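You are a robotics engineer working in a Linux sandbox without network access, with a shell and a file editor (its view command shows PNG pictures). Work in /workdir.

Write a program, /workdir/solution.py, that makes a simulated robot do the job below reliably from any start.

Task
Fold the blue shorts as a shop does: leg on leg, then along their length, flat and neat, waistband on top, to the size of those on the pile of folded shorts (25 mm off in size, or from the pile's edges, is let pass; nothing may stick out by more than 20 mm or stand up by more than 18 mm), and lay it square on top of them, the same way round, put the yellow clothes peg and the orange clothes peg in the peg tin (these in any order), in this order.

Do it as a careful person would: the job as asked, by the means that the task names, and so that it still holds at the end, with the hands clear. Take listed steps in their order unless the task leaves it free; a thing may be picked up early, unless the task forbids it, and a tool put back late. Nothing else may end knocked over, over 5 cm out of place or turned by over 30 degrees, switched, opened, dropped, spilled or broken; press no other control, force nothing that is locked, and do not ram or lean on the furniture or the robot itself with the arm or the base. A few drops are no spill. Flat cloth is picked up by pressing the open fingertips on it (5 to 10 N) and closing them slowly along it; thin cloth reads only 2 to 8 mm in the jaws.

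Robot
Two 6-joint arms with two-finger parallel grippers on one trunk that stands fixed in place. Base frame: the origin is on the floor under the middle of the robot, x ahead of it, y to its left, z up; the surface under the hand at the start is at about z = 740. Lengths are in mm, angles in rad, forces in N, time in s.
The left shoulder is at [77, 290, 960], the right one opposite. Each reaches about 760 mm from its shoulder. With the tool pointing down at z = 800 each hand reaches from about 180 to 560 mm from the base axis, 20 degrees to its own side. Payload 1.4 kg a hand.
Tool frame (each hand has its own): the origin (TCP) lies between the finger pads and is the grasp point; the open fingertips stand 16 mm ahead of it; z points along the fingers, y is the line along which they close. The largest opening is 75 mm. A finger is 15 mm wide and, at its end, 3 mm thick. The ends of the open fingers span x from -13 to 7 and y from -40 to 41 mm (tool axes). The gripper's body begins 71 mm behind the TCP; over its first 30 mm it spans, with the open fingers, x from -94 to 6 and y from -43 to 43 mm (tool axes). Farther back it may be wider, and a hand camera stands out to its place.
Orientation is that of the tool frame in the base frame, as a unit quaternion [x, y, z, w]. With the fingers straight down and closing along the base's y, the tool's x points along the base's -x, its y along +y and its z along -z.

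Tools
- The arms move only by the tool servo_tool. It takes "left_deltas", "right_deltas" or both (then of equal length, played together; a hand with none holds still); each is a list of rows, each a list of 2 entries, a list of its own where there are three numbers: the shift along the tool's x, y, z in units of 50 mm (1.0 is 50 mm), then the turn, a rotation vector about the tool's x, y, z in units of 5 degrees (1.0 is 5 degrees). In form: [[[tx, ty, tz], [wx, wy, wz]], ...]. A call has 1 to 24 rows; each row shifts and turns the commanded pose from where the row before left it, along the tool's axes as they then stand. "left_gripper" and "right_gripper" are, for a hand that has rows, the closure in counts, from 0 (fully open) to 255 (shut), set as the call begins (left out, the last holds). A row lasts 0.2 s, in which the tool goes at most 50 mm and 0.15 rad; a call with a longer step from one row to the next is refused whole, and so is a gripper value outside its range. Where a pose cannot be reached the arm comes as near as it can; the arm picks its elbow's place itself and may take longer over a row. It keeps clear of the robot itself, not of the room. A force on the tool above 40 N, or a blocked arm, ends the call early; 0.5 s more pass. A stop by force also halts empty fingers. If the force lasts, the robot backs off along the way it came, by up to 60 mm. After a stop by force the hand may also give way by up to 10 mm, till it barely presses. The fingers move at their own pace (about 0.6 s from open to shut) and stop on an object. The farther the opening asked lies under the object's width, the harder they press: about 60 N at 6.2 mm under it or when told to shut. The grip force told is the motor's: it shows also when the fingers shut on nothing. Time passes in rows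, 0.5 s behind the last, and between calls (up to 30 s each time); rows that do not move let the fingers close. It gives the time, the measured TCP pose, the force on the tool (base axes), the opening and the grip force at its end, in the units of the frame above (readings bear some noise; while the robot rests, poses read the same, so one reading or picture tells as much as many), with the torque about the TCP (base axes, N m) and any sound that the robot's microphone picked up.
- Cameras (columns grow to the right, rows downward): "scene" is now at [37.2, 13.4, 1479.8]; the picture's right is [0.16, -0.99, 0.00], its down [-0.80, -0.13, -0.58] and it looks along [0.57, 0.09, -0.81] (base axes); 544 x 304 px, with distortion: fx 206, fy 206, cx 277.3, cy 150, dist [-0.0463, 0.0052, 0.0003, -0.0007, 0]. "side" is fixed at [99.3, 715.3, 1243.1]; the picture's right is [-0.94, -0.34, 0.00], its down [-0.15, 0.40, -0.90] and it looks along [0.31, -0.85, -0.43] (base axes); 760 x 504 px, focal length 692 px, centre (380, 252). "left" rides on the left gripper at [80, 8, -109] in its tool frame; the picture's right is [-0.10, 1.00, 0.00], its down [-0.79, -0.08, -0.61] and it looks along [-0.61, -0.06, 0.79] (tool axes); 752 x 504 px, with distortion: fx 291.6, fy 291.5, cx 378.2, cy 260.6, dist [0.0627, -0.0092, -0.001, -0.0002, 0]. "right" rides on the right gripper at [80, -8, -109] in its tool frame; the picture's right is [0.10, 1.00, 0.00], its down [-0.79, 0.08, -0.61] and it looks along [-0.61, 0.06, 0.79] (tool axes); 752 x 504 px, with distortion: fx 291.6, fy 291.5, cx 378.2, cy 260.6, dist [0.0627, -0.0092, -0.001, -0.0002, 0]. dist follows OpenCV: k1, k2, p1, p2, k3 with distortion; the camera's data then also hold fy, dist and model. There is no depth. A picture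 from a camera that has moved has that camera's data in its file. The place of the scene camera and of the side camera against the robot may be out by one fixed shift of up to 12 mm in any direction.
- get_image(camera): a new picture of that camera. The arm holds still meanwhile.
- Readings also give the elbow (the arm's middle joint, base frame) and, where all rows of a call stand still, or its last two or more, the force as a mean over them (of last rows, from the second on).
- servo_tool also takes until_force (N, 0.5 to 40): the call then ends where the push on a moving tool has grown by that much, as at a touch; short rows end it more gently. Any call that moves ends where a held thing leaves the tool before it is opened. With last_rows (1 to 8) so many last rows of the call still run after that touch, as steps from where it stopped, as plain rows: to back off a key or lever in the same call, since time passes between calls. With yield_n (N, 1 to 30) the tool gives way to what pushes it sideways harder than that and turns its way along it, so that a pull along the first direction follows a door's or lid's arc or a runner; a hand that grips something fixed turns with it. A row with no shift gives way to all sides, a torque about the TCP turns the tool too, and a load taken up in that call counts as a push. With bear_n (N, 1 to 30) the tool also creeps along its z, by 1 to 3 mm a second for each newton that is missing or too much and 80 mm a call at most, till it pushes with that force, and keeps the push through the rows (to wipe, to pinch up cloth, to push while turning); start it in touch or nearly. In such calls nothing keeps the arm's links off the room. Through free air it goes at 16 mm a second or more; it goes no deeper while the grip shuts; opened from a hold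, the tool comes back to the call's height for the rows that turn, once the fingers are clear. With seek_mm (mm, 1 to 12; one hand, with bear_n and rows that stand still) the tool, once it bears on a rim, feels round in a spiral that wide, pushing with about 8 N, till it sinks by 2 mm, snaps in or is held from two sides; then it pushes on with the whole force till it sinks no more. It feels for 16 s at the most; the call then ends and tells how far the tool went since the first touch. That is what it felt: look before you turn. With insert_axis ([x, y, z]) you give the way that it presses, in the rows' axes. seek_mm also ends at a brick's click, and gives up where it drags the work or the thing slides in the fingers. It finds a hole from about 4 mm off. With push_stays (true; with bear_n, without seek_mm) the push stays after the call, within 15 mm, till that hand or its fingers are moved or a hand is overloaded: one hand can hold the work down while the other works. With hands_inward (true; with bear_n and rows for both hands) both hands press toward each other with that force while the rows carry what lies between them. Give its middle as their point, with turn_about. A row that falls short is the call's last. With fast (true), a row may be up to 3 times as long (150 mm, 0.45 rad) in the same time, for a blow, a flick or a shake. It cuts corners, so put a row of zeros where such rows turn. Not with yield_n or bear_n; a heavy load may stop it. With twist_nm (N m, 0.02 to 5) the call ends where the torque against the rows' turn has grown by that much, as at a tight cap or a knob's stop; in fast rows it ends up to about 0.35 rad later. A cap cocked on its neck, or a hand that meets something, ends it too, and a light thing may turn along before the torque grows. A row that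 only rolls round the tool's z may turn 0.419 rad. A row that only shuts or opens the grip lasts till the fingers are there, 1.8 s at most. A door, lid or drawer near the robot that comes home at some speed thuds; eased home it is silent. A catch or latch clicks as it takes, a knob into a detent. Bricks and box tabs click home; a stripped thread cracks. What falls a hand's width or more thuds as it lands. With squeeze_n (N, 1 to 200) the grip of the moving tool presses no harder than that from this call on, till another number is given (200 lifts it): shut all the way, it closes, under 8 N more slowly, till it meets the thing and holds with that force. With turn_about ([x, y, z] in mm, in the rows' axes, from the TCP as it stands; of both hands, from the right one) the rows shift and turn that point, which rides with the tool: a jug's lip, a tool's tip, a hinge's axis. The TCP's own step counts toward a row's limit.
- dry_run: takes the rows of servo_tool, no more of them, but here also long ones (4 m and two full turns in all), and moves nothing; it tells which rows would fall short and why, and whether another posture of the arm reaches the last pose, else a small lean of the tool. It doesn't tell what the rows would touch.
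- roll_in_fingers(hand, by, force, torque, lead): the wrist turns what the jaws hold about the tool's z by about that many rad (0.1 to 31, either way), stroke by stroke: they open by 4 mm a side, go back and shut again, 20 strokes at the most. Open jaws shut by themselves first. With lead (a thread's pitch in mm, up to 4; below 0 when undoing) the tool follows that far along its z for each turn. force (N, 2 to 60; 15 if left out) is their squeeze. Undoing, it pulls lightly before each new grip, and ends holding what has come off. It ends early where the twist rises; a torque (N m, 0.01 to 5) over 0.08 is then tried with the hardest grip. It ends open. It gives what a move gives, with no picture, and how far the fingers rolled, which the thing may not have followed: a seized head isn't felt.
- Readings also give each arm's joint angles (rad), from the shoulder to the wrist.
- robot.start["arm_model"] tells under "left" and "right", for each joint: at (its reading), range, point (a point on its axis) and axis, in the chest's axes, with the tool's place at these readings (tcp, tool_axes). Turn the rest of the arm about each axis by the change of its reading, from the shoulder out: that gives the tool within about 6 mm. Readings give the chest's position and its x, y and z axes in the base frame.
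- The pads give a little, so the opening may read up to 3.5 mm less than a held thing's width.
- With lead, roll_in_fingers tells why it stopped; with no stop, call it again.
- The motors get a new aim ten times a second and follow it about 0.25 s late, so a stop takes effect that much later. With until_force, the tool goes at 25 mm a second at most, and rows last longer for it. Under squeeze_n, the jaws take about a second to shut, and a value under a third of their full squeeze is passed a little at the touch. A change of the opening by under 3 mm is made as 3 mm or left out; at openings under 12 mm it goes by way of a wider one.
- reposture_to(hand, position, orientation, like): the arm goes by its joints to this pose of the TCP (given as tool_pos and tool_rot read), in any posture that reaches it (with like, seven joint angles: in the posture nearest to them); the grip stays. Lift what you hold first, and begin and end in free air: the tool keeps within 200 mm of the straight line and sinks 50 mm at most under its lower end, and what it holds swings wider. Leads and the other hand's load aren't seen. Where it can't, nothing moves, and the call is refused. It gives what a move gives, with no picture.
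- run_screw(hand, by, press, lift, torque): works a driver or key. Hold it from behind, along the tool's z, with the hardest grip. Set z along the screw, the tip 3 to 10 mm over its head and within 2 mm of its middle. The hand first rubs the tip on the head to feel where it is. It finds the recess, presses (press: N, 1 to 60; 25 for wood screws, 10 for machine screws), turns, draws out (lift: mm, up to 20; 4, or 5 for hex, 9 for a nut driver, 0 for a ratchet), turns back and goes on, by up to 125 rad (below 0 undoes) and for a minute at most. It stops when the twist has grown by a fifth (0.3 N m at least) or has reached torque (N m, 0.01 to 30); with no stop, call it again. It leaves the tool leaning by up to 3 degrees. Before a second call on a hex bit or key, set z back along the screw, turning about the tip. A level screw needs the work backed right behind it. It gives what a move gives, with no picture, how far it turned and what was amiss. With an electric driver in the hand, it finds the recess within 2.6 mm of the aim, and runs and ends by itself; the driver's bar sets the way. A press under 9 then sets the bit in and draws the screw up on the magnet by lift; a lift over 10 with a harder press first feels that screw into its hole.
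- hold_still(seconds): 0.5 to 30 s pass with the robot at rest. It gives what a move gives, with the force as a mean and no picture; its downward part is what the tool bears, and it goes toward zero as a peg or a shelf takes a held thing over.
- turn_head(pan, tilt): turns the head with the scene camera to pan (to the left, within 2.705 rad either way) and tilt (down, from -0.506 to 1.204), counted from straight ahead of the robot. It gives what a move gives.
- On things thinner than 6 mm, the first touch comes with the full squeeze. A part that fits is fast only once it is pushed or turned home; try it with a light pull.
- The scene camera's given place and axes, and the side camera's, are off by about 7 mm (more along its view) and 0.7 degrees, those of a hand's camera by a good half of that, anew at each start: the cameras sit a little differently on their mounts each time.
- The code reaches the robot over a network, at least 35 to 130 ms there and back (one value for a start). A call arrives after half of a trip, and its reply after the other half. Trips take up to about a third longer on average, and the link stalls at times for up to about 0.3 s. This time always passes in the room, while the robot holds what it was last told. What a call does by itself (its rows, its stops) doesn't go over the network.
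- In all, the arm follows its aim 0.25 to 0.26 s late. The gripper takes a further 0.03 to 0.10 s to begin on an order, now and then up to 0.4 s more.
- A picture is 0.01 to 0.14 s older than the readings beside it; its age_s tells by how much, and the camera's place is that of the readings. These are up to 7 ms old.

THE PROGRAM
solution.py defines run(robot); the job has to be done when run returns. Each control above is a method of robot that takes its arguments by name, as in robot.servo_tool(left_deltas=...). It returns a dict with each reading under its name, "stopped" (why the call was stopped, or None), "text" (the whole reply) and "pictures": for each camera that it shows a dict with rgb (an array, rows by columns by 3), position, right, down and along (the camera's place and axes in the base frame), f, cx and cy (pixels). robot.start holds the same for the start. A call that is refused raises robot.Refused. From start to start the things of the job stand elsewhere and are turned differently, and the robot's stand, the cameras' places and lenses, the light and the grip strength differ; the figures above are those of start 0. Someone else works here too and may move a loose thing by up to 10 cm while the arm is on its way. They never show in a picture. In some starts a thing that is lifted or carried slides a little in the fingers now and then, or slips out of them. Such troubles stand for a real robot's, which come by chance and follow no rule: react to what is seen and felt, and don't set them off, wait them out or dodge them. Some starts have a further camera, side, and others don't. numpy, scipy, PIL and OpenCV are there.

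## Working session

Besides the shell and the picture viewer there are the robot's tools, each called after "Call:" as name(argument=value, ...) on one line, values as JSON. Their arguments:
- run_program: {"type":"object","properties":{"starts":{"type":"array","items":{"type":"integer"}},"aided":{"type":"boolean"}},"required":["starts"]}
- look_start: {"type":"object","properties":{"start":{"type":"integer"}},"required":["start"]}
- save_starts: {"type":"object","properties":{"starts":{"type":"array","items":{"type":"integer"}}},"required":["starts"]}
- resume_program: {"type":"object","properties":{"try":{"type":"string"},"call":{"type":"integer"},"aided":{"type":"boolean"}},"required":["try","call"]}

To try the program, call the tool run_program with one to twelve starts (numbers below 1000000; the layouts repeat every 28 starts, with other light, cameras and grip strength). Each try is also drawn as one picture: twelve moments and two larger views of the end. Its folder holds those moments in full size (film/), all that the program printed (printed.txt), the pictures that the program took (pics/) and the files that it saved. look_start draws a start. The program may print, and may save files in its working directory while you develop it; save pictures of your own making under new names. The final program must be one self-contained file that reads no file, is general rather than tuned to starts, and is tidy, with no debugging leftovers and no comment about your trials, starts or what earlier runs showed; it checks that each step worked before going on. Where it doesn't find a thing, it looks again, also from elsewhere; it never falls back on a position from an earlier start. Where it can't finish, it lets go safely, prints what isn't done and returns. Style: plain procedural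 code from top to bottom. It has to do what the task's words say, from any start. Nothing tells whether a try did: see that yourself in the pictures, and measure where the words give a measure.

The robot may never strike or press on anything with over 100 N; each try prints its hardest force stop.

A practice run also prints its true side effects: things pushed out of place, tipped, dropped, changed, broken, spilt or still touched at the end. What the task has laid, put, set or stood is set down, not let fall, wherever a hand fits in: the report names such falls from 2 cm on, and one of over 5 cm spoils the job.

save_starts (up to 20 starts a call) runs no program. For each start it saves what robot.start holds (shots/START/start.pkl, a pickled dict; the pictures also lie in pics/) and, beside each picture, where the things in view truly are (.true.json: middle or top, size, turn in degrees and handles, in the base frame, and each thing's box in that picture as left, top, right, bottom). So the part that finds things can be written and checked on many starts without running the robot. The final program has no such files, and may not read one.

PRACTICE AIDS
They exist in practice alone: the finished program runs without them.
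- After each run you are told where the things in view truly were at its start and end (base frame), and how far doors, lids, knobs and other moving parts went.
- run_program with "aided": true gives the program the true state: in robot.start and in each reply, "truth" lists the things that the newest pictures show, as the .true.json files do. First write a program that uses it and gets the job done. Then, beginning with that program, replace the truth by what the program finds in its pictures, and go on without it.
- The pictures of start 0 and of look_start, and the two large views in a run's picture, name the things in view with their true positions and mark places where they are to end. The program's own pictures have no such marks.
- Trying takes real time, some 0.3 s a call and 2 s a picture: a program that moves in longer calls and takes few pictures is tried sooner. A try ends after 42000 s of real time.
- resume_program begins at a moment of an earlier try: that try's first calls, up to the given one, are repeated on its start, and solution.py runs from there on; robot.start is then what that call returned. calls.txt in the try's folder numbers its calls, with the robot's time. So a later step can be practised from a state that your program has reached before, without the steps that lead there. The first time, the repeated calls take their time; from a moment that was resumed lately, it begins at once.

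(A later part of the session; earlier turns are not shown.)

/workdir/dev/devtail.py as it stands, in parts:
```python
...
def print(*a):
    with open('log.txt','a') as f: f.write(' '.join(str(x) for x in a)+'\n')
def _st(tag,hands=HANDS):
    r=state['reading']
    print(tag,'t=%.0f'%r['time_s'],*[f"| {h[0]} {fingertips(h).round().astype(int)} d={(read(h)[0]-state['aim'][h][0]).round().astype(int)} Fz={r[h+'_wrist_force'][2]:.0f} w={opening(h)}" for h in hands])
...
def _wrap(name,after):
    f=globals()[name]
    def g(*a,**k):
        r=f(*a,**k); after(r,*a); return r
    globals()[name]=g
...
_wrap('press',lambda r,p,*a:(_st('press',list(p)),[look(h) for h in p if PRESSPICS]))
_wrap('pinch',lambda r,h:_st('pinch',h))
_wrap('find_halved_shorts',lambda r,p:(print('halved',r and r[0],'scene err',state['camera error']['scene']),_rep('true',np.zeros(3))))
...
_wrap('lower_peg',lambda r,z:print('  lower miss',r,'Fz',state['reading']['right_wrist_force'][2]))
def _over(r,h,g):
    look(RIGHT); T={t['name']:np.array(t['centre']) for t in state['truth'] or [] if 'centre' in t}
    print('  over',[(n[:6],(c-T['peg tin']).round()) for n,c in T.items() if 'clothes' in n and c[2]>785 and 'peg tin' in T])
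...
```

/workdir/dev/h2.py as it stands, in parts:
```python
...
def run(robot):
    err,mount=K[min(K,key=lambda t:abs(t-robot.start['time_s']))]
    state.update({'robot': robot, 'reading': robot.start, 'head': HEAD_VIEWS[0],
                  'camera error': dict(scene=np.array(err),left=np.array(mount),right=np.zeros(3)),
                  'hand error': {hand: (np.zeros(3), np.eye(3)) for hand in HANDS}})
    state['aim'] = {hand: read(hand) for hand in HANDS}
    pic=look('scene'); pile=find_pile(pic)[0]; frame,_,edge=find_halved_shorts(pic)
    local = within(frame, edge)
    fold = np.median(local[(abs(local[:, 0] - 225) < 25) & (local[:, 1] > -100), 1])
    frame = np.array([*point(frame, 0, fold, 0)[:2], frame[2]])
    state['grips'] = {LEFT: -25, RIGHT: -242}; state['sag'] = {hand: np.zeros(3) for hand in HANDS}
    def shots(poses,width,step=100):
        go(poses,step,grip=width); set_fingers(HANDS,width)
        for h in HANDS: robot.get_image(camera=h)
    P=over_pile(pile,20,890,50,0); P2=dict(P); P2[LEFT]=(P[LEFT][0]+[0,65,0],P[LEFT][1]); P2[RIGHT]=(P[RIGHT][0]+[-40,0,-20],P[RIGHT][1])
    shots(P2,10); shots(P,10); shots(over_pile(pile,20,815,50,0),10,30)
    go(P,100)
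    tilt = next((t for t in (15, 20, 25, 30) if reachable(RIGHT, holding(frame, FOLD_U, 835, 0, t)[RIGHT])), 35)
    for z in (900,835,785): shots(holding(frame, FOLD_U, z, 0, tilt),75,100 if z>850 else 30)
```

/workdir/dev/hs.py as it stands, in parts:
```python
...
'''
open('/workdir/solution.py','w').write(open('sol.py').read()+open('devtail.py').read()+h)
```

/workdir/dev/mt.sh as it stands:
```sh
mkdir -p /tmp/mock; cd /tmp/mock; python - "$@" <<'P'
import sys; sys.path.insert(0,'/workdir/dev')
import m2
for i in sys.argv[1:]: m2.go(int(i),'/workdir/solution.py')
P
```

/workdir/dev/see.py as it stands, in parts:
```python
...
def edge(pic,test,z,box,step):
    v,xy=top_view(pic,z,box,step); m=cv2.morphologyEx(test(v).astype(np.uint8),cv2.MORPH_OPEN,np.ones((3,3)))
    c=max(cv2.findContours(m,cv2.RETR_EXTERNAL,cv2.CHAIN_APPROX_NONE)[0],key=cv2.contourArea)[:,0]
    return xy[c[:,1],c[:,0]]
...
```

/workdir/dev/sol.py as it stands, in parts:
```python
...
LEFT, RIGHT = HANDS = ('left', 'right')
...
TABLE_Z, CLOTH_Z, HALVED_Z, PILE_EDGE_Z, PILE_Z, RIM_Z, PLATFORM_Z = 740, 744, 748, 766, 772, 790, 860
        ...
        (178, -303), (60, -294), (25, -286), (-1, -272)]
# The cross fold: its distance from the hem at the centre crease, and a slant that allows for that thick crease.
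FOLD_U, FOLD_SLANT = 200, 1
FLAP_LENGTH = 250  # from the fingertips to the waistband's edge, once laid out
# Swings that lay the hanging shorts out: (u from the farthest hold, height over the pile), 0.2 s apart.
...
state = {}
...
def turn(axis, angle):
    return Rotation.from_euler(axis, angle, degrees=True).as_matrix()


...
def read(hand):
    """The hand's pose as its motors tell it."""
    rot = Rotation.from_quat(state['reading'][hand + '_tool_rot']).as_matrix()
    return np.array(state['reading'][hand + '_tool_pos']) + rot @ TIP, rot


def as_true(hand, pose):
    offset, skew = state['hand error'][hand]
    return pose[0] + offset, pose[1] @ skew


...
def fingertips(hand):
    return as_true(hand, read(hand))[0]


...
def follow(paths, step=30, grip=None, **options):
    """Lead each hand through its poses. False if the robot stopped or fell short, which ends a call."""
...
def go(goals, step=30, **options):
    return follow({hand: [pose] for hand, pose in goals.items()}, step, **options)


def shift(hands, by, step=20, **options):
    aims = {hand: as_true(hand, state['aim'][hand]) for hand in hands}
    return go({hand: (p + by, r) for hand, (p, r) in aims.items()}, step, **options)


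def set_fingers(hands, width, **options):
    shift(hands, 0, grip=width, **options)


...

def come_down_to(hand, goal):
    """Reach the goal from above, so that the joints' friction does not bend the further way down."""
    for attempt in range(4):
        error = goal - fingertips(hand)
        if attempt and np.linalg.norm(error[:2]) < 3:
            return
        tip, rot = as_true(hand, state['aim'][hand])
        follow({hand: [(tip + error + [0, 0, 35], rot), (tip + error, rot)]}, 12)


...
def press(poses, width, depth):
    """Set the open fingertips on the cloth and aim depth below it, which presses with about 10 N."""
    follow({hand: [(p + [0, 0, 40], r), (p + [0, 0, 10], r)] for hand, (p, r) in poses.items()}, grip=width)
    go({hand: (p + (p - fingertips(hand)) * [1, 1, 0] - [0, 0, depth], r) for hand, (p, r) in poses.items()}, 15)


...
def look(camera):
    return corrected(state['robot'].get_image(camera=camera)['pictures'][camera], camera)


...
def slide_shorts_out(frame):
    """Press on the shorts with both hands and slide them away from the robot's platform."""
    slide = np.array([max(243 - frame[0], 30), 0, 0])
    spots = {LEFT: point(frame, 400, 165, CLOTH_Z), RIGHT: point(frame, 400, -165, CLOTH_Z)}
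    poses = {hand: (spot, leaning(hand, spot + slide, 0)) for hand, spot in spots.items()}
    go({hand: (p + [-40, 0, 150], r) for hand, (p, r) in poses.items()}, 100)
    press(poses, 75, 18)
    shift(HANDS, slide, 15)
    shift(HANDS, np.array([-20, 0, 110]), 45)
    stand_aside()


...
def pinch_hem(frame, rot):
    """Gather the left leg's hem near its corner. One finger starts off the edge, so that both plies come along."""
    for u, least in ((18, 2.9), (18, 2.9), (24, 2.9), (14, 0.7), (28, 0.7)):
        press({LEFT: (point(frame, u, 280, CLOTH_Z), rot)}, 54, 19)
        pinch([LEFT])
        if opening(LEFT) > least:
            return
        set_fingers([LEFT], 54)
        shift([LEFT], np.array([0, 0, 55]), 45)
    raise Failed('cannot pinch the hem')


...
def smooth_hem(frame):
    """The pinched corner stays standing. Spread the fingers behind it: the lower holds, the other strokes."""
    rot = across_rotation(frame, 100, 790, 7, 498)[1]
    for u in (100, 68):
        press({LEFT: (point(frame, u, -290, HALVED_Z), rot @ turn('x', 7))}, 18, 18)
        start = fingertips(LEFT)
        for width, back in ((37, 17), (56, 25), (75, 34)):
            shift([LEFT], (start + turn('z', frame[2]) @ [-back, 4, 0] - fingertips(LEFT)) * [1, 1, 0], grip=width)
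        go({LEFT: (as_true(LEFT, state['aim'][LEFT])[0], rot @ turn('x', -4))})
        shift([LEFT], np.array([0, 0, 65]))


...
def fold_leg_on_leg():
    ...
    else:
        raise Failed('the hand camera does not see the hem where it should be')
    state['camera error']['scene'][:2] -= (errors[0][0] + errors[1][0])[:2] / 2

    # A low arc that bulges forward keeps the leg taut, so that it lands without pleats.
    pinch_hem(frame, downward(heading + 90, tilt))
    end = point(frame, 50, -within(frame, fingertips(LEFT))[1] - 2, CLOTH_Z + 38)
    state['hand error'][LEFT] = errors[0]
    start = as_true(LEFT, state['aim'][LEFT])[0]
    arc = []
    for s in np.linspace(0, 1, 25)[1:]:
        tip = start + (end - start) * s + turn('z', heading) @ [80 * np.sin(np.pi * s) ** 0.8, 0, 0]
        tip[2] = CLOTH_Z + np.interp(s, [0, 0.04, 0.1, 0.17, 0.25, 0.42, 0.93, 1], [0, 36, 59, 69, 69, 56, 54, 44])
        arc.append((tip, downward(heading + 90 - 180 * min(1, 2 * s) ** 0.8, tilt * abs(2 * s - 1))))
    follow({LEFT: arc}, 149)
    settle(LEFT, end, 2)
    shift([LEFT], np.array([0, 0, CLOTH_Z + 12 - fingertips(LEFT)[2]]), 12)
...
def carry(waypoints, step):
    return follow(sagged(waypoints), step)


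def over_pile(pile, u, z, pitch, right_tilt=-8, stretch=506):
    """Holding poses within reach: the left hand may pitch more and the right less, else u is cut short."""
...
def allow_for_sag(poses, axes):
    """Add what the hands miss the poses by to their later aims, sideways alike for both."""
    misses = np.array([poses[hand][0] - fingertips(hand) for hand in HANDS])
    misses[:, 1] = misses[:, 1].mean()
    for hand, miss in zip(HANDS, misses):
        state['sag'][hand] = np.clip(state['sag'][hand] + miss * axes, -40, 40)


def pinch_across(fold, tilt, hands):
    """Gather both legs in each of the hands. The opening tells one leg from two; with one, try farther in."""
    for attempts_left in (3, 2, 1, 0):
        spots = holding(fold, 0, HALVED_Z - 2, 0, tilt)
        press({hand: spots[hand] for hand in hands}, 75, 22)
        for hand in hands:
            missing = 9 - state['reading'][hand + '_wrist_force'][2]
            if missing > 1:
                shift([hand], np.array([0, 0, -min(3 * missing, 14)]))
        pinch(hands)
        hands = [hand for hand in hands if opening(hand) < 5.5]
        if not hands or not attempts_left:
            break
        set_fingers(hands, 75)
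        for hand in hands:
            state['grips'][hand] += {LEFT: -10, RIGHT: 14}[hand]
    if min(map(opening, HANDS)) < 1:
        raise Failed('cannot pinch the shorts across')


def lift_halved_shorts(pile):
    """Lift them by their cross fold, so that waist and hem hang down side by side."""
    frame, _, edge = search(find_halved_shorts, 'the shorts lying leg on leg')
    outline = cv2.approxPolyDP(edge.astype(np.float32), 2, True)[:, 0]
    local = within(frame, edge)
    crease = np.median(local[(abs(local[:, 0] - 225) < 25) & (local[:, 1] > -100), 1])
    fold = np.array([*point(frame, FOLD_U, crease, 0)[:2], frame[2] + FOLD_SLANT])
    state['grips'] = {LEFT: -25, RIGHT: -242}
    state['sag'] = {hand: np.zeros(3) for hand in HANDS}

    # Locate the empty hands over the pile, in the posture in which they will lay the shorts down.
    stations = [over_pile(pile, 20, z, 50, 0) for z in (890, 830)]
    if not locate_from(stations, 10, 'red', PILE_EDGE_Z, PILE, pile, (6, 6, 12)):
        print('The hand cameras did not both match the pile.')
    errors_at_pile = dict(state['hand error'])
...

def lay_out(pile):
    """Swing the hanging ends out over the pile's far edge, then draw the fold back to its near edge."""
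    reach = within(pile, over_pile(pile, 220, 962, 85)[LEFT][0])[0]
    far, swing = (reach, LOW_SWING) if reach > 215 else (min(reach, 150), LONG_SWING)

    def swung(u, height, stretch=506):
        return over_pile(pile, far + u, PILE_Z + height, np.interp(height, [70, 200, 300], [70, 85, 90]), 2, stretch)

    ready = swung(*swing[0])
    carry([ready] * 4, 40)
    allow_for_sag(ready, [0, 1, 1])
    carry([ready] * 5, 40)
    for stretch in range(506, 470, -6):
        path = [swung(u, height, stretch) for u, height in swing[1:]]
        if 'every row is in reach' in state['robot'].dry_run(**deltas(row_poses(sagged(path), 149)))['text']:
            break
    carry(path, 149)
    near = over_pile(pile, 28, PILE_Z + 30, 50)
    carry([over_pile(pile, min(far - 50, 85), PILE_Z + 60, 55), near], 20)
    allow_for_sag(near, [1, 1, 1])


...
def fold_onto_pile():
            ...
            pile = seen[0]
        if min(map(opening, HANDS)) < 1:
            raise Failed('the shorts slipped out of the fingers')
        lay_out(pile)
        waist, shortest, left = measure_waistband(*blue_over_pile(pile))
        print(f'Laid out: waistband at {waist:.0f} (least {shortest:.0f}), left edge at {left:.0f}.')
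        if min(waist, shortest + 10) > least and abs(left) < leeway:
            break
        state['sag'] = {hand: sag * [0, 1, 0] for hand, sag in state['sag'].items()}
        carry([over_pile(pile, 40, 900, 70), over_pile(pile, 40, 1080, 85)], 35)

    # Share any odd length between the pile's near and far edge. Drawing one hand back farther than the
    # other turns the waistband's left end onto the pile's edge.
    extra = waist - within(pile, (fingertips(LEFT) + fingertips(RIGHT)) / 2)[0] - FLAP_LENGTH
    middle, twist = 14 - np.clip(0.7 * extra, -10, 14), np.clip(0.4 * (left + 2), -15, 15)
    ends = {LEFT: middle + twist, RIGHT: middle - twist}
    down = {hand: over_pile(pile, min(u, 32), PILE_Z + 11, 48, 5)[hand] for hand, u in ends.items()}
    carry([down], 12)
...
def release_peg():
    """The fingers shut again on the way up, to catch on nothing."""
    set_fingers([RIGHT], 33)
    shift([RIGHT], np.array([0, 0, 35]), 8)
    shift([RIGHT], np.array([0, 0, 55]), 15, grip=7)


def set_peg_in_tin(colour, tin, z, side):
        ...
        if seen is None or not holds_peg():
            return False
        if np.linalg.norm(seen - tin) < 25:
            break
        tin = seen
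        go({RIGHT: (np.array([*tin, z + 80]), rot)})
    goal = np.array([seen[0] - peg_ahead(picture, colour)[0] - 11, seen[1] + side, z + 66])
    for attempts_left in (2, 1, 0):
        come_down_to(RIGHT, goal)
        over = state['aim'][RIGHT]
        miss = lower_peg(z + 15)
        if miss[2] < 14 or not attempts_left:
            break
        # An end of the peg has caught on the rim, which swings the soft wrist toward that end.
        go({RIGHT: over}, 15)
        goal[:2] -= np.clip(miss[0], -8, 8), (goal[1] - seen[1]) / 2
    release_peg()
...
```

```bash
cd /workdir/dev; python - <<'E'
t=open('sol.py').read()
def sub(a,b):
    global t
    assert t.count(a)==1,(t.count(a),a)
    t=t.replace(a,b)
sub('''# The cross fold: its distance from the hem at the centre crease, and a slant that allows for that thick crease.
FOLD_U, FOLD_SLANT = 200, 1
''','''FOLD_U = 210  # from the hem to the cross fold
''')
sub("frame[2] + FOLD_SLANT])","frame[2]])")
sub('''def come_down_to(hand, goal):
    """Reach the goal from above, so that the joints' friction does not bend the further way down."""
    for attempt in range(4):
        error = goal - fingertips(hand)
        if attempt and np.linalg.norm(error[:2]) < 3:
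            return
        tip, rot = as_true(hand, state['aim'][hand])
        follow({hand: [(tip + error + [0, 0, 35], rot), (tip + error, rot)]}, 12)
''','''def come_down_to(goals):
    """Reach the goals from above, so that the joints' friction does not bend the further way down."""
    for attempt in range(4):
        errors = {hand: goal - fingertips(hand) for hand, goal in goals.items()}
        aims = {hand: aim_of(hand, error) for hand, error in errors.items() if not attempt or np.hypot(*error[:2]) > 3}
        if aims:
            follow({hand: [(p + [0, 0, 35], r), (p, r)] for hand, (p, r) in aims.items()}, 12)
''')
sub('''def shift(hands, by, step=20, **options):
    aims = {hand: as_true(hand, state['aim'][hand]) for hand in hands}
    return go({hand: (p + by, r) for hand, (p, r) in aims.items()}, step, **options)
''','''def aim_of(hand, shifted_by=0):
    tip, rot = as_true(hand, state['aim'][hand])
    return tip + shifted_by, rot


def shift(hands, by, step=20, **options):
    return go({hand: aim_of(hand, by) for hand in hands}, step, **options)
''')
sub('''    follow({hand: [(p + [0, 0, 40], r), (p + [0, 0, 10], r)] for hand, (p, r) in poses.items()}, grip=width)
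    go({hand: (p + (p - fingertips(hand)) * [1, 1, 0] - [0, 0, depth], r) for hand, (p, r) in poses.items()}, 15)
''','''    go({hand: (p + [0, 0, 50], r) for hand, (p, r) in poses.items()}, grip=width)
    come_down_to({hand: p + [0, 0, 20] for hand, (p, _) in poses.items()})
    go({hand: aim_of(hand, [0, 0, p[2] - depth - fingertips(hand)[2]]) for hand, (p, _) in poses.items()}, 15)
''')
sub("press(poses, 75, 18)","press(poses, 75, 15)")
sub("rot)}, 54, 19)","rot)}, 54, 16)")
sub("turn('x', 7))}, 18, 18)","turn('x', 7))}, 18, 14)")
sub("for hand in hands}, 75, 22)","for hand in hands}, 75, 19)")
sub('''        go({LEFT: (as_true(LEFT, state['aim'][LEFT])[0], rot @ turn('x', -4))})
        shift([LEFT], np.array([0, 0, 65]))
''','''        go({LEFT: (aim_of(LEFT)[0], rot @ turn('x', -4))})
        # Slacken the arm before it rises, or it would drag the cloth along.
        follow({LEFT: [(fingertips(LEFT) + [0, 0, up], aim_of(LEFT)[1]) for up in (0, 60)]}, 20)
''')
sub("start = as_true(LEFT, state['aim'][LEFT])[0]","start = aim_of(LEFT)[0]")
sub("miss * axes, -40, 40)","miss * axes, -60, 60)")
sub("come_down_to(RIGHT, goal)","come_down_to({RIGHT: goal})")
sub('''def lay_out(pile):
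    """Swing the hanging ends out over the pile's far edge, then draw the fold back to its near edge."""
''','''def lay_out(pile, veer):
    """Swing the hanging ends out over the pile's far edge, then draw the fold back to its near edge.

    Holding the right hand back by veer sends the ends farther to the right.
    """
''')
sub('''    allow_for_sag(ready, [0, 1, 1])
''','''    allow_for_sag(ready, [1, 1, 1])
    # The left arm has no reach left to make up for trailing, so the right keeps level with it.
    state['sag'][RIGHT][0] -= state['sag'][LEFT][0] + veer
    state['sag'][LEFT][0] = 0
''')
sub('''    near = over_pile(pile, 28, PILE_Z + 30, 50)
    carry([over_pile(pile, min(far - 50, 85), PILE_Z + 60, 55), near], 20)
    allow_for_sag(near, [1, 1, 1])
''','''    for u, height, pitch in ((min(far - 50, 75), 55, 55), (28, 30, 50)):
        poses = over_pile(pile, u, PILE_Z + height, pitch)
        carry([poses], 20)
        allow_for_sag(poses, [1, 1, 1])
''')
sub('''    lift_halved_shorts(pile)
    for least''','''    lift_halved_shorts(pile)
    veer = 0
    for least''')
sub("lay_out(pile)\n        waist","lay_out(pile, veer)\n        waist")
sub('''            break
        state['sag'] = {hand: sag * [0, 1, 0]''','''            break
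        veer += np.clip(0.8 * left, -20, 20)
        state['sag'] = {hand: sag * [0, 1, 0]''')
sub('''    shift([RIGHT], np.array([0, 0, 55]), 15, grip=7)
''','''    shift([RIGHT], np.array([0, 0, 55]), 15, grip=7)
    set_fingers([RIGHT], 0)
''')
open('sol.py','w').write(t)
d=open('devtail.py').read()
d=d.replace('''def _over(r,h,g):
    look(RIGHT)''','''def _over(r,g):
    if min(p[2] for p in g.values())<790: return print('  down to',*[(g[h]-fingertips(h)).round() for h in g],'d',*[(read(h)[0]-state['aim'][h][0]).round() for h in g])
    look(RIGHT)''')
d=d.replace("_wrap('pinch',","_wrap('smooth_hem',lambda r,f:_st('smoothed',[LEFT]))\n_wrap('pinch',")
open('devtail.py','w').write(d)
E
cat sol.py devtail.py > ../solution.py; awk 'length>120' sol.py; bash mt.sh 9 10 2>&1 | tail -20
```

```text
9 t 534 calls 491 pics 129 {'post': (60, 80, 'c'), 'stand': (59, 87, 'c')} ['Not done: the orange peg in the tin', 'Not done: the yellow peg in the tin']
10 t 521 calls 491 pics 129 {'post': (66, 71, 'c'), 'stand': (54, 83, 'c')} ['Not done: the yellow peg in the tin', 'Not done: the orange peg in the tin']
```

```bash
cd /workdir/dev; (cat sol.py devtail.py; echo "def pegs_in_order(): return ()") > ../solution.py; tail -3 ../solution.py
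```

```text
    except Exception: print(traceback.format_exc())
PRESSPICS=False
def pegs_in_order(): return ()
```

Call:
run_program(starts=[672,674,676,679,681,682,683,686,688,691,693,695], aided=true)

```text
start 672: the program ran to its end; ended at 119 s after 87 calls; force stops 0; side effects: none; picture: runs/054_start672/film.png
truly, at the start (base frame, mm): blue shorts middle [503.0, 260.0, 743.0], its own corners (two of the hem, then the upper outer ends) [[265.0, -57.0, 746.0], [265.0, 577.0, 746.0], [745.0, 458.0, 747.0], [744.0, 65.0, 750.0]], the middle of its top edge [745.0, 260.0, 743.0], 100% lying open; yellow clothes peg middle [325.0, -98.0, 748.0], turned -11.0 degrees; peg tin top [324.0, -249.0, 744.0], turned -90.0 degrees; orange clothes peg middle [333.0, -160.0, 748.0], turned 8.0 degrees; peg tin middle [324.0, -249.0, 765.0], turned -90.0 degrees; folded red shorts middle [547.0, -245.0, 764.0], turned -89.0 degrees; folded beige shorts middle [540.0, -239.0, 748.0], turned -91.0 degrees; red stopper middle [393.0, -445.0, 785.0], turned -90.0 degrees; green stopper middle [445.0, -445.0, 785.0], turned -90.0 degrees; mustard lid middle [506.0, -445.0, 774.0], turned -90.0 degrees
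truly, at the end (base frame, mm): blue shorts middle [527.0, -221.0, 781.0], its own corners (two of the hem, then the upper outer ends) [[607.0, -396.0, 772.0], [600.0, -385.0, 775.0], [668.0, -278.0, 792.0], [682.0, -268.0, 780.0]], the middle of its top edge [673.0, -90.0, 794.0], 31% lying open; yellow clothes peg middle [325.0, -98.0, 748.0], turned -11.0 degrees; peg tin top [324.0, -249.0, 744.0], turned -90.0 degrees; orange clothes peg middle [333.0, -160.0, 748.0], turned 8.0 degrees; red stopper middle [393.0, -445.0, 785.0], turned -90.0 degrees; mustard pot middle [385.0, -555.0, 762.0], turned -90.0 degrees; blue liner middle [385.0, -635.0, 767.0], turned -90.0 degrees; green stopper middle [445.0, -445.0, 785.0], turned -90.0 degrees; mustard lid middle [506.0, -445.0, 774.0], turned -90.0 degrees; peg tin middle [324.0, -249.0, 765.0], turned -90.0 degrees; gallery plate middle [525.0, -582.0, 748.0], turned -90.0 degrees; cruet post middle [565.0, -445.0, 806.0], turned -90.0 degrees

start 674: the program ran to its end; ended at 102 s after 85 calls; force stops 0; side effects: none; picture: runs/054_start674/film.png
truly, at the start (base frame, mm): blue shorts middle [503.0, 310.0, 743.0], its own corners (two of the hem, then the upper outer ends) [[265.0, -7.0, 746.0], [265.0, 627.0, 746.0], [745.0, 508.0, 747.0], [744.0, 115.0, 750.0]], the middle of its top edge [745.0, 310.0, 743.0], 100% lying open; yellow clothes peg middle [286.0, -30.0, 748.0], turned -8.0 degrees; peg tin top [351.0, -243.0, 744.0], turned -67.0 degrees; orange clothes peg middle [262.0, -114.0, 748.0], turned -134.0 degrees; peg tin middle [351.0, -243.0, 765.0], turned -67.0 degrees; folded red shorts middle [589.0, -171.0, 764.0], turned -85.0 degrees; folded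 beige shorts middle [583.0, -166.0, 748.0], turned -87.0 degrees; red stopper middle [393.0, -395.0, 785.0], turned -90.0 degrees; green stopper middle [445.0, -395.0, 785.0], turned -90.0 degrees
truly, at the end (base frame, mm): blue shorts middle [565.0, -148.0, 782.0], its own corners (two of the hem, then the upper outer ends) [[655.0, -316.0, 790.0], [646.0, -306.0, 773.0], [718.0, -184.0, 791.0], [729.0, -184.0, 779.0]], the middle of its top edge [700.0, 1.0, 792.0], 31% lying open; yellow clothes peg middle [286.0, -30.0, 748.0], turned -8.0 degrees; peg tin top [351.0, -243.0, 744.0], turned -67.0 degrees; orange clothes peg middle [262.0, -114.0, 748.0], turned -134.0 degrees; mustard pot middle [385.0, -505.0, 762.0], turned -90.0 degrees; blue liner middle [385.0, -585.0, 767.0], turned -90.0 degrees; red stopper middle [393.0, -395.0, 785.0], turned -90.0 degrees; green stopper middle [445.0, -395.0, 785.0], turned -90.0 degrees; mustard lid middle [506.0, -395.0, 774.0], turned -90.0 degrees; peg tin middle [351.0, -243.0, 765.0], turned -67.0 degrees; gallery plate middle [525.0, -532.0, 748.0], turned -90.0 degrees; cruet post middle [565.0, -395.0, 806.0], turned -90.0 degrees; cruet base middle [500.0, -740.0, 768.0], turned -90.0 degrees

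start 676: the program ran to its end; ended at 117 s after 90 calls; force stops 0; side effects: none; picture: runs/054_start676/film.png
truly, at the start (base frame, mm): blue shorts middle [453.0, 210.0, 743.0], its own corners (two of the hem, then the upper outer ends) [[215.0, -107.0, 746.0], [215.0, 527.0, 746.0], [695.0, 408.0, 747.0], [694.0, 15.0, 750.0]], the middle of its top edge [695.0, 210.0, 743.0], 100% lying open; yellow clothes peg middle [272.0, -158.0, 748.0], turned 1.0 degrees; peg tin top [261.0, -343.0, 744.0], turned -100.0 degrees; orange clothes peg middle [240.0, -222.0, 748.0], turned -7.0 degrees; peg tin middle [261.0, -343.0, 765.0], turned -100.0 degrees; folded red shorts middle [507.0, -280.0, 764.0], turned -92.0 degrees; folded beige shorts middle [501.0, -274.0, 748.0], turned -94.0 degrees; red stopper middle [343.0, -495.0, 785.0], turned -90.0 degrees; green stopper middle [395.0, -495.0, 785.0], turned -90.0 degrees; mustard lid middle [456.0, -495.0, 774.0], turned -90.0 degrees; cruet post middle [515.0, -495.0, 806.0], turned -90.0 degrees
truly, at the end (base frame, mm): blue shorts middle [480.0, -258.0, 781.0], its own corners (two of the hem, then the upper outer ends) [[552.0, -435.0, 787.0], [543.0, -430.0, 773.0], [620.0, -328.0, 790.0], [634.0, -310.0, 779.0]], the middle of its top edge [636.0, -138.0, 793.0], 31% lying open; yellow clothes peg middle [272.0, -158.0, 748.0], turned 1.0 degrees; peg tin top [261.0, -343.0, 744.0], turned -100.0 degrees; orange clothes peg middle [240.0, -222.0, 748.0], turned -7.0 degrees; red stopper middle [343.0, -495.0, 785.0], turned -90.0 degrees; green stopper middle [395.0, -495.0, 785.0], turned -90.0 degrees; mustard pot middle [335.0, -605.0, 762.0], turned -90.0 degrees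; peg tin middle [261.0, -343.0, 765.0], turned -100.0 degrees; blue liner middle [335.0, -685.0, 767.0], turned -90.0 degrees; mustard lid middle [456.0, -495.0, 774.0], turned -90.0 degrees; cruet post middle [515.0, -495.0, 806.0], turned -90.0 degrees; gallery plate middle [475.0, -632.0, 748.0], turned -90.0 degrees

start 679: the program ran to its end; ended at 110 s after 86 calls; force stops 0; side effects: none; picture: runs/054_start679/film.png
truly, at the start (base frame, mm): blue shorts middle [503.0, 210.0, 743.0], its own corners (two of the hem, then the upper outer ends) [[265.0, -107.0, 746.0], [265.0, 527.0, 746.0], [745.0, 408.0, 747.0], [744.0, 15.0, 750.0]], the middle of its top edge [745.0, 210.0, 743.0], 100% lying open; yellow clothes peg middle [345.0, -135.0, 748.0], turned -162.0 degrees; peg tin top [363.0, -318.0, 744.0], turned -57.0 degrees; orange clothes peg middle [349.0, -202.0, 748.0], turned -13.0 degrees; peg tin middle [363.0, -318.0, 765.0], turned -57.0 degrees; red stopper middle [393.0, -495.0, 785.0], turned -90.0 degrees; green stopper middle [445.0, -495.0, 785.0], turned -90.0 degrees; folded red shorts middle [614.0, -254.0, 764.0], turned -85.0 degrees; folded beige shorts middle [607.0, -249.0, 748.0], turned -87.0 degrees; mustard lid middle [506.0, -495.0, 774.0], turned -90.0 degrees; cruet post middle [565.0, -495.0, 806.0], turned -90.0 degrees; mustard pot middle [385.0, -605.0, 762.0], turned -90.0 degrees
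truly, at the end (base frame, mm): blue shorts middle [589.0, -234.0, 781.0], its own corners (two of the hem, then the upper outer ends) [[693.0, -399.0, 775.0], [661.0, -389.0, 773.0], [734.0, -285.0, 785.0], [751.0, -263.0, 780.0]], the middle of its top edge [725.0, -94.0, 794.0], 32% lying open; yellow clothes peg middle [345.0, -135.0, 748.0], turned -162.0 degrees; peg tin top [363.0, -318.0, 744.0], turned -57.0 degrees; orange clothes peg middle [349.0, -202.0, 748.0], turned -13.0 degrees; red stopper middle [393.0, -495.0, 785.0], turned -90.0 degrees; mustard pot middle [385.0, -605.0, 762.0], turned -90.0 degrees; green stopper middle [445.0, -495.0, 785.0], turned -90.0 degrees; blue liner middle [385.0, -685.0, 767.0], turned -90.0 degrees; peg tin middle [363.0, -318.0, 765.0], turned -57.0 degrees; mustard lid middle [506.0, -495.0, 774.0], turned -90.0 degrees; cruet post middle [565.0, -495.0, 806.0], turned -90.0 degrees; gallery plate middle [525.0, -632.0, 748.0], turned -90.0 degrees

start 681: the program ran to its end; ended at 141 s after 104 calls; force stops 0; side effects: none; picture: runs/054_start681/film.png
truly, at the start (base frame, mm): blue shorts middle [453.0, 210.0, 743.0], its own corners (two of the hem, then the upper outer ends) [[215.0, -107.0, 746.0], [215.0, 527.0, 746.0], [695.0, 408.0, 747.0], [694.0, 15.0, 750.0]], the middle of its top edge [695.0, 210.0, 743.0], 100% lying open; yellow clothes peg middle [256.0, -135.0, 748.0], turned -13.0 degrees; peg tin top [344.0, -357.0, 744.0], turned -104.0 degrees; orange clothes peg middle [363.0, -168.0, 748.0], turned 34.0 degrees; peg tin middle [344.0, -357.0, 765.0], turned -104.0 degrees; red stopper middle [343.0, -495.0, 785.0], turned -90.0 degrees; green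 stopper middle [395.0, -495.0, 785.0], turned -90.0 degrees; folded red shorts middle [614.0, -248.0, 764.0], turned -88.0 degrees; folded beige shorts middle [607.0, -243.0, 748.0], turned -90.0 degrees; mustard lid middle [456.0, -495.0, 774.0], turned -90.0 degrees; cruet post middle [515.0, -495.0, 806.0], turned -90.0 degrees; mustard pot middle [335.0, -605.0, 762.0], turned -90.0 degrees
truly, at the end (base frame, mm): blue shorts middle [593.0, -224.0, 782.0], its own corners (two of the hem, then the upper outer ends) [[698.0, -393.0, 771.0], [688.0, -381.0, 773.0], [732.0, -268.0, 794.0], [743.0, -263.0, 776.0]], the middle of its top edge [715.0, -77.0, 779.0], 30% lying open; yellow clothes peg middle [256.0, -135.0, 748.0], turned -13.0 degrees; peg tin top [344.0, -357.0, 744.0], turned -104.0 degrees; orange clothes peg middle [363.0, -168.0, 748.0], turned 34.0 degrees; red stopper middle [343.0, -495.0, 785.0], turned -90.0 degrees; green stopper middle [395.0, -495.0, 785.0], turned -90.0 degrees; mustard pot middle [335.0, -605.0, 762.0], turned -90.0 degrees; blue liner middle [335.0, -685.0, 767.0], turned -90.0 degrees; mustard lid middle [456.0, -495.0, 774.0], turned -90.0 degrees; peg tin middle [344.0, -357.0, 765.0], turned -104.0 degrees; cruet post middle [515.0, -495.0, 806.0], turned -90.0 degrees; gallery plate middle [475.0, -632.0, 748.0], turned -90.0 degrees

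start 682: the program ran to its end; ended at 121 s after 92 calls; force stops 0; side effects: none; picture: runs/054_start682/film.png
truly, at the start (base frame, mm): blue shorts middle [553.0, 160.0, 743.0], its own corners (two of the hem, then the upper outer ends) [[315.0, -157.0, 746.0], [315.0, 477.0, 746.0], [795.0, 358.0, 747.0], [794.0, -35.0, 750.0]], the middle of its top edge [795.0, 160.0, 743.0], 100% lying open; yellow clothes peg middle [377.0, -183.0, 748.0], turned 7.0 degrees; peg tin top [443.0, -288.0, 744.0], turned -108.0 degrees; orange clothes peg middle [320.0, -256.0, 748.0], turned 3.0 degrees; peg tin middle [443.0, -288.0, 765.0], turned -108.0 degrees; red stopper middle [443.0, -545.0, 785.0], turned -90.0 degrees; green stopper middle [495.0, -545.0, 785.0], turned -90.0 degrees; folded red shorts middle [683.0, -305.0, 764.0], turned -87.0 degrees; mustard lid middle [556.0, -545.0, 774.0], turned -90.0 degrees; folded beige shorts middle [677.0, -300.0, 748.0], turned -89.0 degrees
truly, at the end (base frame, mm): blue shorts middle [661.0, -277.0, 783.0], its own corners (two of the hem, then the upper outer ends) [[746.0, -443.0, 774.0], [705.0, -409.0, 773.0], [809.0, -319.0, 793.0], [825.0, -324.0, 777.0]], the middle of its top edge [805.0, -134.0, 784.0], 32% lying open; yellow clothes peg middle [377.0, -185.0, 748.0], turned 3.0 degrees; peg tin top [443.0, -288.0, 744.0], turned -108.0 degrees; orange clothes peg middle [320.0, -256.0, 748.0], turned 3.0 degrees; red stopper middle [443.0, -545.0, 785.0], turned -90.0 degrees; mustard pot middle [435.0, -655.0, 762.0], turned -90.0 degrees; green stopper middle [495.0, -545.0, 785.0], turned -90.0 degrees; blue liner middle [435.0, -735.0, 767.0], turned -90.0 degrees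; mustard lid middle [556.0, -545.0, 774.0], turned -90.0 degrees; peg tin middle [443.0, -288.0, 765.0], turned -108.0 degrees

start 683: the program ran to its end; ended at 112 s after 91 calls; force stops 0; side effects: none; picture: runs/054_start683/film.png
truly, at the start (base frame, mm): blue shorts middle [553.0, 160.0, 743.0], its own corners (two of the hem, then the upper outer ends) [[315.0, -157.0, 746.0], [315.0, 477.0, 746.0], [795.0, 358.0, 747.0], [794.0, -35.0, 750.0]], the middle of its top edge [795.0, 160.0, 743.0], 100% lying open; yellow clothes peg middle [382.0, -192.0, 748.0], turned -15.0 degrees; peg tin top [405.0, -388.0, 744.0], turned -102.0 degrees; orange clothes peg middle [402.0, -269.0, 748.0], turned 25.0 degrees; peg tin middle [405.0, -388.0, 765.0], turned -102.0 degrees; red stopper middle [443.0, -545.0, 785.0], turned -90.0 degrees; folded red shorts middle [659.0, -338.0, 764.0], turned -93.0 degrees; folded beige shorts middle [653.0, -332.0, 748.0], turned -95.0 degrees; green stopper middle [495.0, -545.0, 785.0], turned -90.0 degrees
truly, at the end (base frame, mm): blue shorts middle [643.0, -317.0, 781.0], its own corners (two of the hem, then the upper outer ends) [[713.0, -485.0, 779.0], [672.0, -494.0, 774.0], [785.0, -384.0, 791.0], [799.0, -381.0, 775.0]], the middle of its top edge [804.0, -197.0, 794.0], 32% lying open; yellow clothes peg middle [383.0, -196.0, 748.0], turned -10.0 degrees; peg tin top [405.0, -388.0, 744.0], turned -102.0 degrees; orange clothes peg middle [402.0, -269.0, 748.0], turned 25.0 degrees; red stopper middle [443.0, -545.0, 785.0], turned -90.0 degrees; peg tin middle [405.0, -388.0, 765.0], turned -102.0 degrees; green stopper middle [495.0, -545.0, 785.0], turned -90.0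 degrees; mustard pot middle [435.0, -655.0, 762.0], turned -90.0 degrees; blue liner middle [435.0, -735.0, 767.0], turned -90.0 degrees; mustard lid middle [556.0, -545.0, 774.0], turned -90.0 degrees; cruet post middle [615.0, -545.0, 806.0], turned -90.0 degrees

start 686: the program ran to its end; ended at 120 s after 89 calls; force stops 0; side effects: none; picture: runs/054_start686/film.png
truly, at the start (base frame, mm): blue shorts middle [503.0, 310.0, 743.0], its own corners (two of the hem, then the upper outer ends) [[265.0, -7.0, 746.0], [265.0, 627.0, 746.0], [745.0, 508.0, 747.0], [744.0, 115.0, 750.0]], the middle of its top edge [745.0, 310.0, 743.0], 100% lying open; yellow clothes peg middle [344.0, -61.0, 748.0], turned 2.0 degrees; peg tin top [363.0, -247.0, 744.0], turned -93.0 degrees; orange clothes peg middle [351.0, -130.0, 748.0], turned 9.0 degrees; peg tin middle [363.0, -247.0, 765.0], turned -93.0 degrees; red stopper middle [393.0, -395.0, 785.0], turned -90.0 degrees; green stopper middle [445.0, -395.0, 785.0], turned -90.0 degrees; folded red shorts middle [638.0, -171.0, 764.0], turned -93.0 degrees; folded beige shorts middle [633.0, -165.0, 748.0], turned -95.0 degrees; mustard lid middle [506.0, -395.0, 774.0], turned -90.0 degrees; cruet post middle [565.0, -395.0, 806.0], turned -90.0 degrees
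truly, at the end (base frame, mm): blue shorts middle [613.0, -147.0, 783.0], its own corners (two of the hem, then the upper outer ends) [[679.0, -321.0, 793.0], [671.0, -311.0, 773.0], [748.0, -222.0, 790.0], [768.0, -208.0, 780.0]], the middle of its top edge [773.0, -36.0, 797.0], 30% lying open; yellow clothes peg middle [344.0, -61.0, 748.0], turned 2.0 degrees; peg tin top [363.0, -247.0, 744.0], turned -93.0 degrees; orange clothes peg middle [351.0, -130.0, 748.0], turned 9.0 degrees; mustard pot middle [385.0, -505.0, 762.0], turned -90.0 degrees; blue liner middle [385.0, -585.0, 767.0], turned -90.0 degrees; red stopper middle [393.0, -395.0, 785.0], turned -90.0 degrees; green stopper middle [445.0, -395.0, 785.0], turned -90.0 degrees; mustard lid middle [506.0, -395.0, 774.0], turned -90.0 degrees; peg tin middle [363.0, -247.0, 765.0], turned -93.0 degrees; gallery plate middle [525.0, -532.0, 748.0], turned -90.0 degrees; cruet post middle [565.0, -395.0, 806.0], turned -90.0 degrees; cruet base middle [500.0, -740.0, 768.0], turned -90.0 degrees

start 688: the program ran to its end; ended at 110 s after 88 calls; force stops 0; side effects: none; picture: runs/054_start688/film.png
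truly, at the start (base frame, mm): blue shorts middle [553.0, 210.0, 743.0], its own corners (two of the hem, then the upper outer ends) [[315.0, -107.0, 746.0], [315.0, 527.0, 746.0], [795.0, 408.0, 747.0], [794.0, 15.0, 750.0]], the middle of its top edge [795.0, 210.0, 743.0], 100% lying open; yellow clothes peg middle [346.0, -133.0, 748.0], turned -8.0 degrees; peg tin top [423.0, -335.0, 744.0], turned -122.0 degrees; orange clothes peg middle [451.0, -217.0, 748.0], turned 26.0 degrees; peg tin middle [423.0, -335.0, 765.0], turned -122.0 degrees; red stopper middle [443.0, -495.0, 785.0], turned -90.0 degrees; green stopper middle [495.0, -495.0, 785.0], turned -90.0 degrees; folded red shorts middle [669.0, -263.0, 764.0], turned -93.0 degrees
truly, at the end (base frame, mm): blue shorts middle [657.0, -235.0, 781.0], its own corners (two of the hem, then the upper outer ends) [[736.0, -406.0, 784.0], [714.0, -409.0, 773.0], [799.0, -299.0, 791.0], [802.0, -305.0, 780.0]], the middle of its top edge [811.0, -113.0, 784.0], 30% lying open; yellow clothes peg middle [346.0, -136.0, 748.0], turned -5.0 degrees; peg tin top [392.0, -334.0, 744.0], turned -123.0 degrees; orange clothes peg middle [451.0, -217.0, 748.0], turned 26.0 degrees; red stopper middle [443.0, -495.0, 785.0], turned -90.0 degrees; mustard pot middle [435.0, -605.0, 762.0], turned -90.0 degrees; peg tin middle [392.0, -334.0, 765.0], turned -123.0 degrees; green stopper middle [495.0, -495.0, 785.0], turned -90.0 degrees; blue liner middle [435.0, -685.0, 767.0], turned -90.0 degrees; mustard lid middle [556.0, -495.0, 774.0], turned -90.0 degrees; cruet post middle [615.0, -495.0, 806.0], turned -90.0 degrees

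start 691: the program ran to its end; ended at 120 s after 95 calls; force stops 0; side effects: none; picture: runs/054_start691/film.png
truly, at the start (base frame, mm): blue shorts middle [503.0, 260.0, 743.0], its own corners (two of the hem, then the upper outer ends) [[265.0, -57.0, 746.0], [265.0, 577.0, 746.0], [745.0, 458.0, 747.0], [744.0, 65.0, 750.0]], the middle of its top edge [745.0, 260.0, 743.0], 100% lying open; yellow clothes peg middle [347.0, -91.0, 748.0], turned -3.0 degrees; peg tin top [404.0, -246.0, 744.0], turned -89.0 degrees; orange clothes peg middle [337.0, -153.0, 748.0], turned -22.0 degrees; peg tin middle [404.0, -246.0, 765.0], turned -89.0 degrees; red stopper middle [393.0, -445.0, 785.0], turned -90.0 degrees; folded red shorts middle [630.0, -233.0, 764.0], turned -92.0 degrees; folded beige shorts middle [624.0, -227.0, 748.0], turned -94.0 degrees; green stopper middle [445.0, -445.0, 785.0], turned -90.0 degrees; mustard lid middle [506.0, -445.0, 774.0], turned -90.0 degrees; cruet post middle [565.0, -445.0, 806.0], turned -90.0 degrees
truly, at the end (base frame, mm): blue shorts middle [611.0, -199.0, 782.0], its own corners (two of the hem, then the upper outer ends) [[689.0, -375.0, 773.0], [684.0, -349.0, 773.0], [754.0, -248.0, 794.0], [765.0, -235.0, 775.0]], the middle of its top edge [748.0, -58.0, 768.0], 30% lying open; yellow clothes peg middle [347.0, -91.0, 748.0], turned -3.0 degrees; peg tin top [404.0, -246.0, 744.0], turned -89.0 degrees; orange clothes peg middle [337.0, -153.0, 748.0], turned -22.0 degrees; red stopper middle [393.0, -445.0, 785.0], turned -90.0 degrees; mustard pot middle [385.0, -555.0, 762.0], turned -90.0 degrees; green stopper middle [445.0, -445.0, 785.0], turned -90.0 degrees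; blue liner middle [385.0, -635.0, 767.0], turned -90.0 degrees; mustard lid middle [506.0, -445.0, 774.0], turned -90.0 degrees; cruet post middle [565.0, -445.0, 806.0], turned -90.0 degrees; peg tin middle [404.0, -246.0, 765.0], turned -89.0 degrees; gallery plate middle [525.0, -582.0, 748.0], turned -90.0 degrees

start 693: the program ran to its end; ended at 112 s after 88 calls; force stops 0; side effects: none; picture: runs/054_start693/film.png
truly, at the start (base frame, mm): blue shorts middle [553.0, 210.0, 743.0], its own corners (two of the hem, then the upper outer ends) [[315.0, -107.0, 746.0], [315.0, 527.0, 746.0], [795.0, 408.0, 747.0], [794.0, 15.0, 750.0]], the middle of its top edge [795.0, 210.0, 743.0], 100% lying open; yellow clothes peg middle [351.0, -143.0, 748.0], turned 14.0 degrees; peg tin top [353.0, -331.0, 744.0], turned -83.0 degrees; orange clothes peg middle [392.0, -205.0, 748.0], turned -17.0 degrees; peg tin middle [353.0, -331.0, 765.0], turned -83.0 degrees; folded red shorts middle [611.0, -267.0, 764.0], turned -88.0 degrees; folded beige shorts middle [604.0, -262.0, 748.0], turned -90.0 degrees; red stopper middle [443.0, -495.0, 785.0], turned -90.0 degrees; green stopper middle [495.0, -495.0, 785.0], turned -90.0 degrees
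truly, at the end (base frame, mm): blue shorts middle [589.0, -249.0, 781.0], its own corners (two of the hem, then the upper outer ends) [[678.0, -416.0, 775.0], [662.0, -423.0, 773.0], [735.0, -302.0, 793.0], [746.0, -292.0, 779.0]], the middle of its top edge [736.0, -115.0, 794.0], 31% lying open; yellow clothes peg middle [351.0, -144.0, 748.0], turned 13.0 degrees; peg tin top [353.0, -331.0, 744.0], turned -83.0 degrees; orange clothes peg middle [392.0, -205.0, 748.0], turned -17.0 degrees; red stopper middle [443.0, -495.0, 785.0], turned -90.0 degrees; peg tin middle [353.0, -331.0, 765.0], turned -83.0 degrees; mustard pot middle [435.0, -605.0, 762.0], turned -90.0 degrees; green stopper middle [495.0, -495.0, 785.0], turned -90.0 degrees; blue liner middle [435.0, -685.0, 767.0], turned -90.0 degrees; mustard lid middle [556.0, -495.0, 774.0], turned -90.0 degrees; cruet post middle [615.0, -495.0, 806.0], turned -90.0 degrees

start 695: the program ran to its end; ended at 107 s after 86 calls; force stops 0; side effects: none; picture: runs/054_start695/film.png
truly, at the start (base frame, mm): blue shorts middle [453.0, 260.0, 743.0], its own corners (two of the hem, then the upper outer ends) [[215.0, -57.0, 746.0], [215.0, 577.0, 746.0], [695.0, 458.0, 747.0], [694.0, 65.0, 750.0]], the middle of its top edge [695.0, 260.0, 743.0], 100% lying open; yellow clothes peg middle [313.0, -75.0, 748.0], turned -7.0 degrees; peg tin top [247.0, -277.0, 744.0], turned -85.0 degrees; orange clothes peg middle [245.0, -159.0, 748.0], turned -74.0 degrees; peg tin middle [247.0, -277.0, 765.0], turned -85.0 degrees; folded red shorts middle [519.0, -234.0, 764.0], turned -87.0 degrees; folded beige shorts middle [513.0, -229.0, 748.0], turned -90.0 degrees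; red stopper middle [343.0, -445.0, 785.0], turned -90.0 degrees; green stopper middle [395.0, -445.0, 785.0], turned -90.0 degrees; mustard lid middle [456.0, -445.0, 774.0], turned -90.0 degrees; cruet post middle [515.0, -445.0, 806.0], turned -90.0 degrees; mustard pot middle [335.0, -555.0, 762.0], turned -90.0 degrees
truly, at the end (base frame, mm): blue shorts middle [500.0, -213.0, 780.0], its own corners (two of the hem, then the upper outer ends) [[583.0, -388.0, 785.0], [573.0, -388.0, 773.0], [649.0, -269.0, 784.0], [658.0, -240.0, 777.0]], the middle of its top edge [639.0, -75.0, 791.0], 32% lying open; yellow clothes peg middle [314.0, -80.0, 748.0], turned 0.0 degrees; peg tin top [247.0, -277.0, 744.0], turned -85.0 degrees; orange clothes peg middle [245.0, -159.0, 748.0], turned -74.0 degrees; red stopper middle [343.0, -445.0, 785.0], turned -90.0 degrees; mustard pot middle [335.0, -555.0, 762.0], turned -90.0 degrees; green stopper middle [395.0, -445.0, 785.0], turned -90.0 degrees; blue liner middle [335.0, -635.0, 767.0], turned -90.0 degrees; mustard lid middle [456.0, -445.0, 774.0], turned -90.0 degrees; peg tin middle [247.0, -277.0, 765.0], turned -85.0 degrees; cruet post middle [515.0, -445.0, 806.0], turned -90.0 degrees; gallery plate middle [475.0, -582.0, 748.0], turned -90.0 degrees; cruet base middle [450.0, -790.0, 768.0], turned -90.0 degrees
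```

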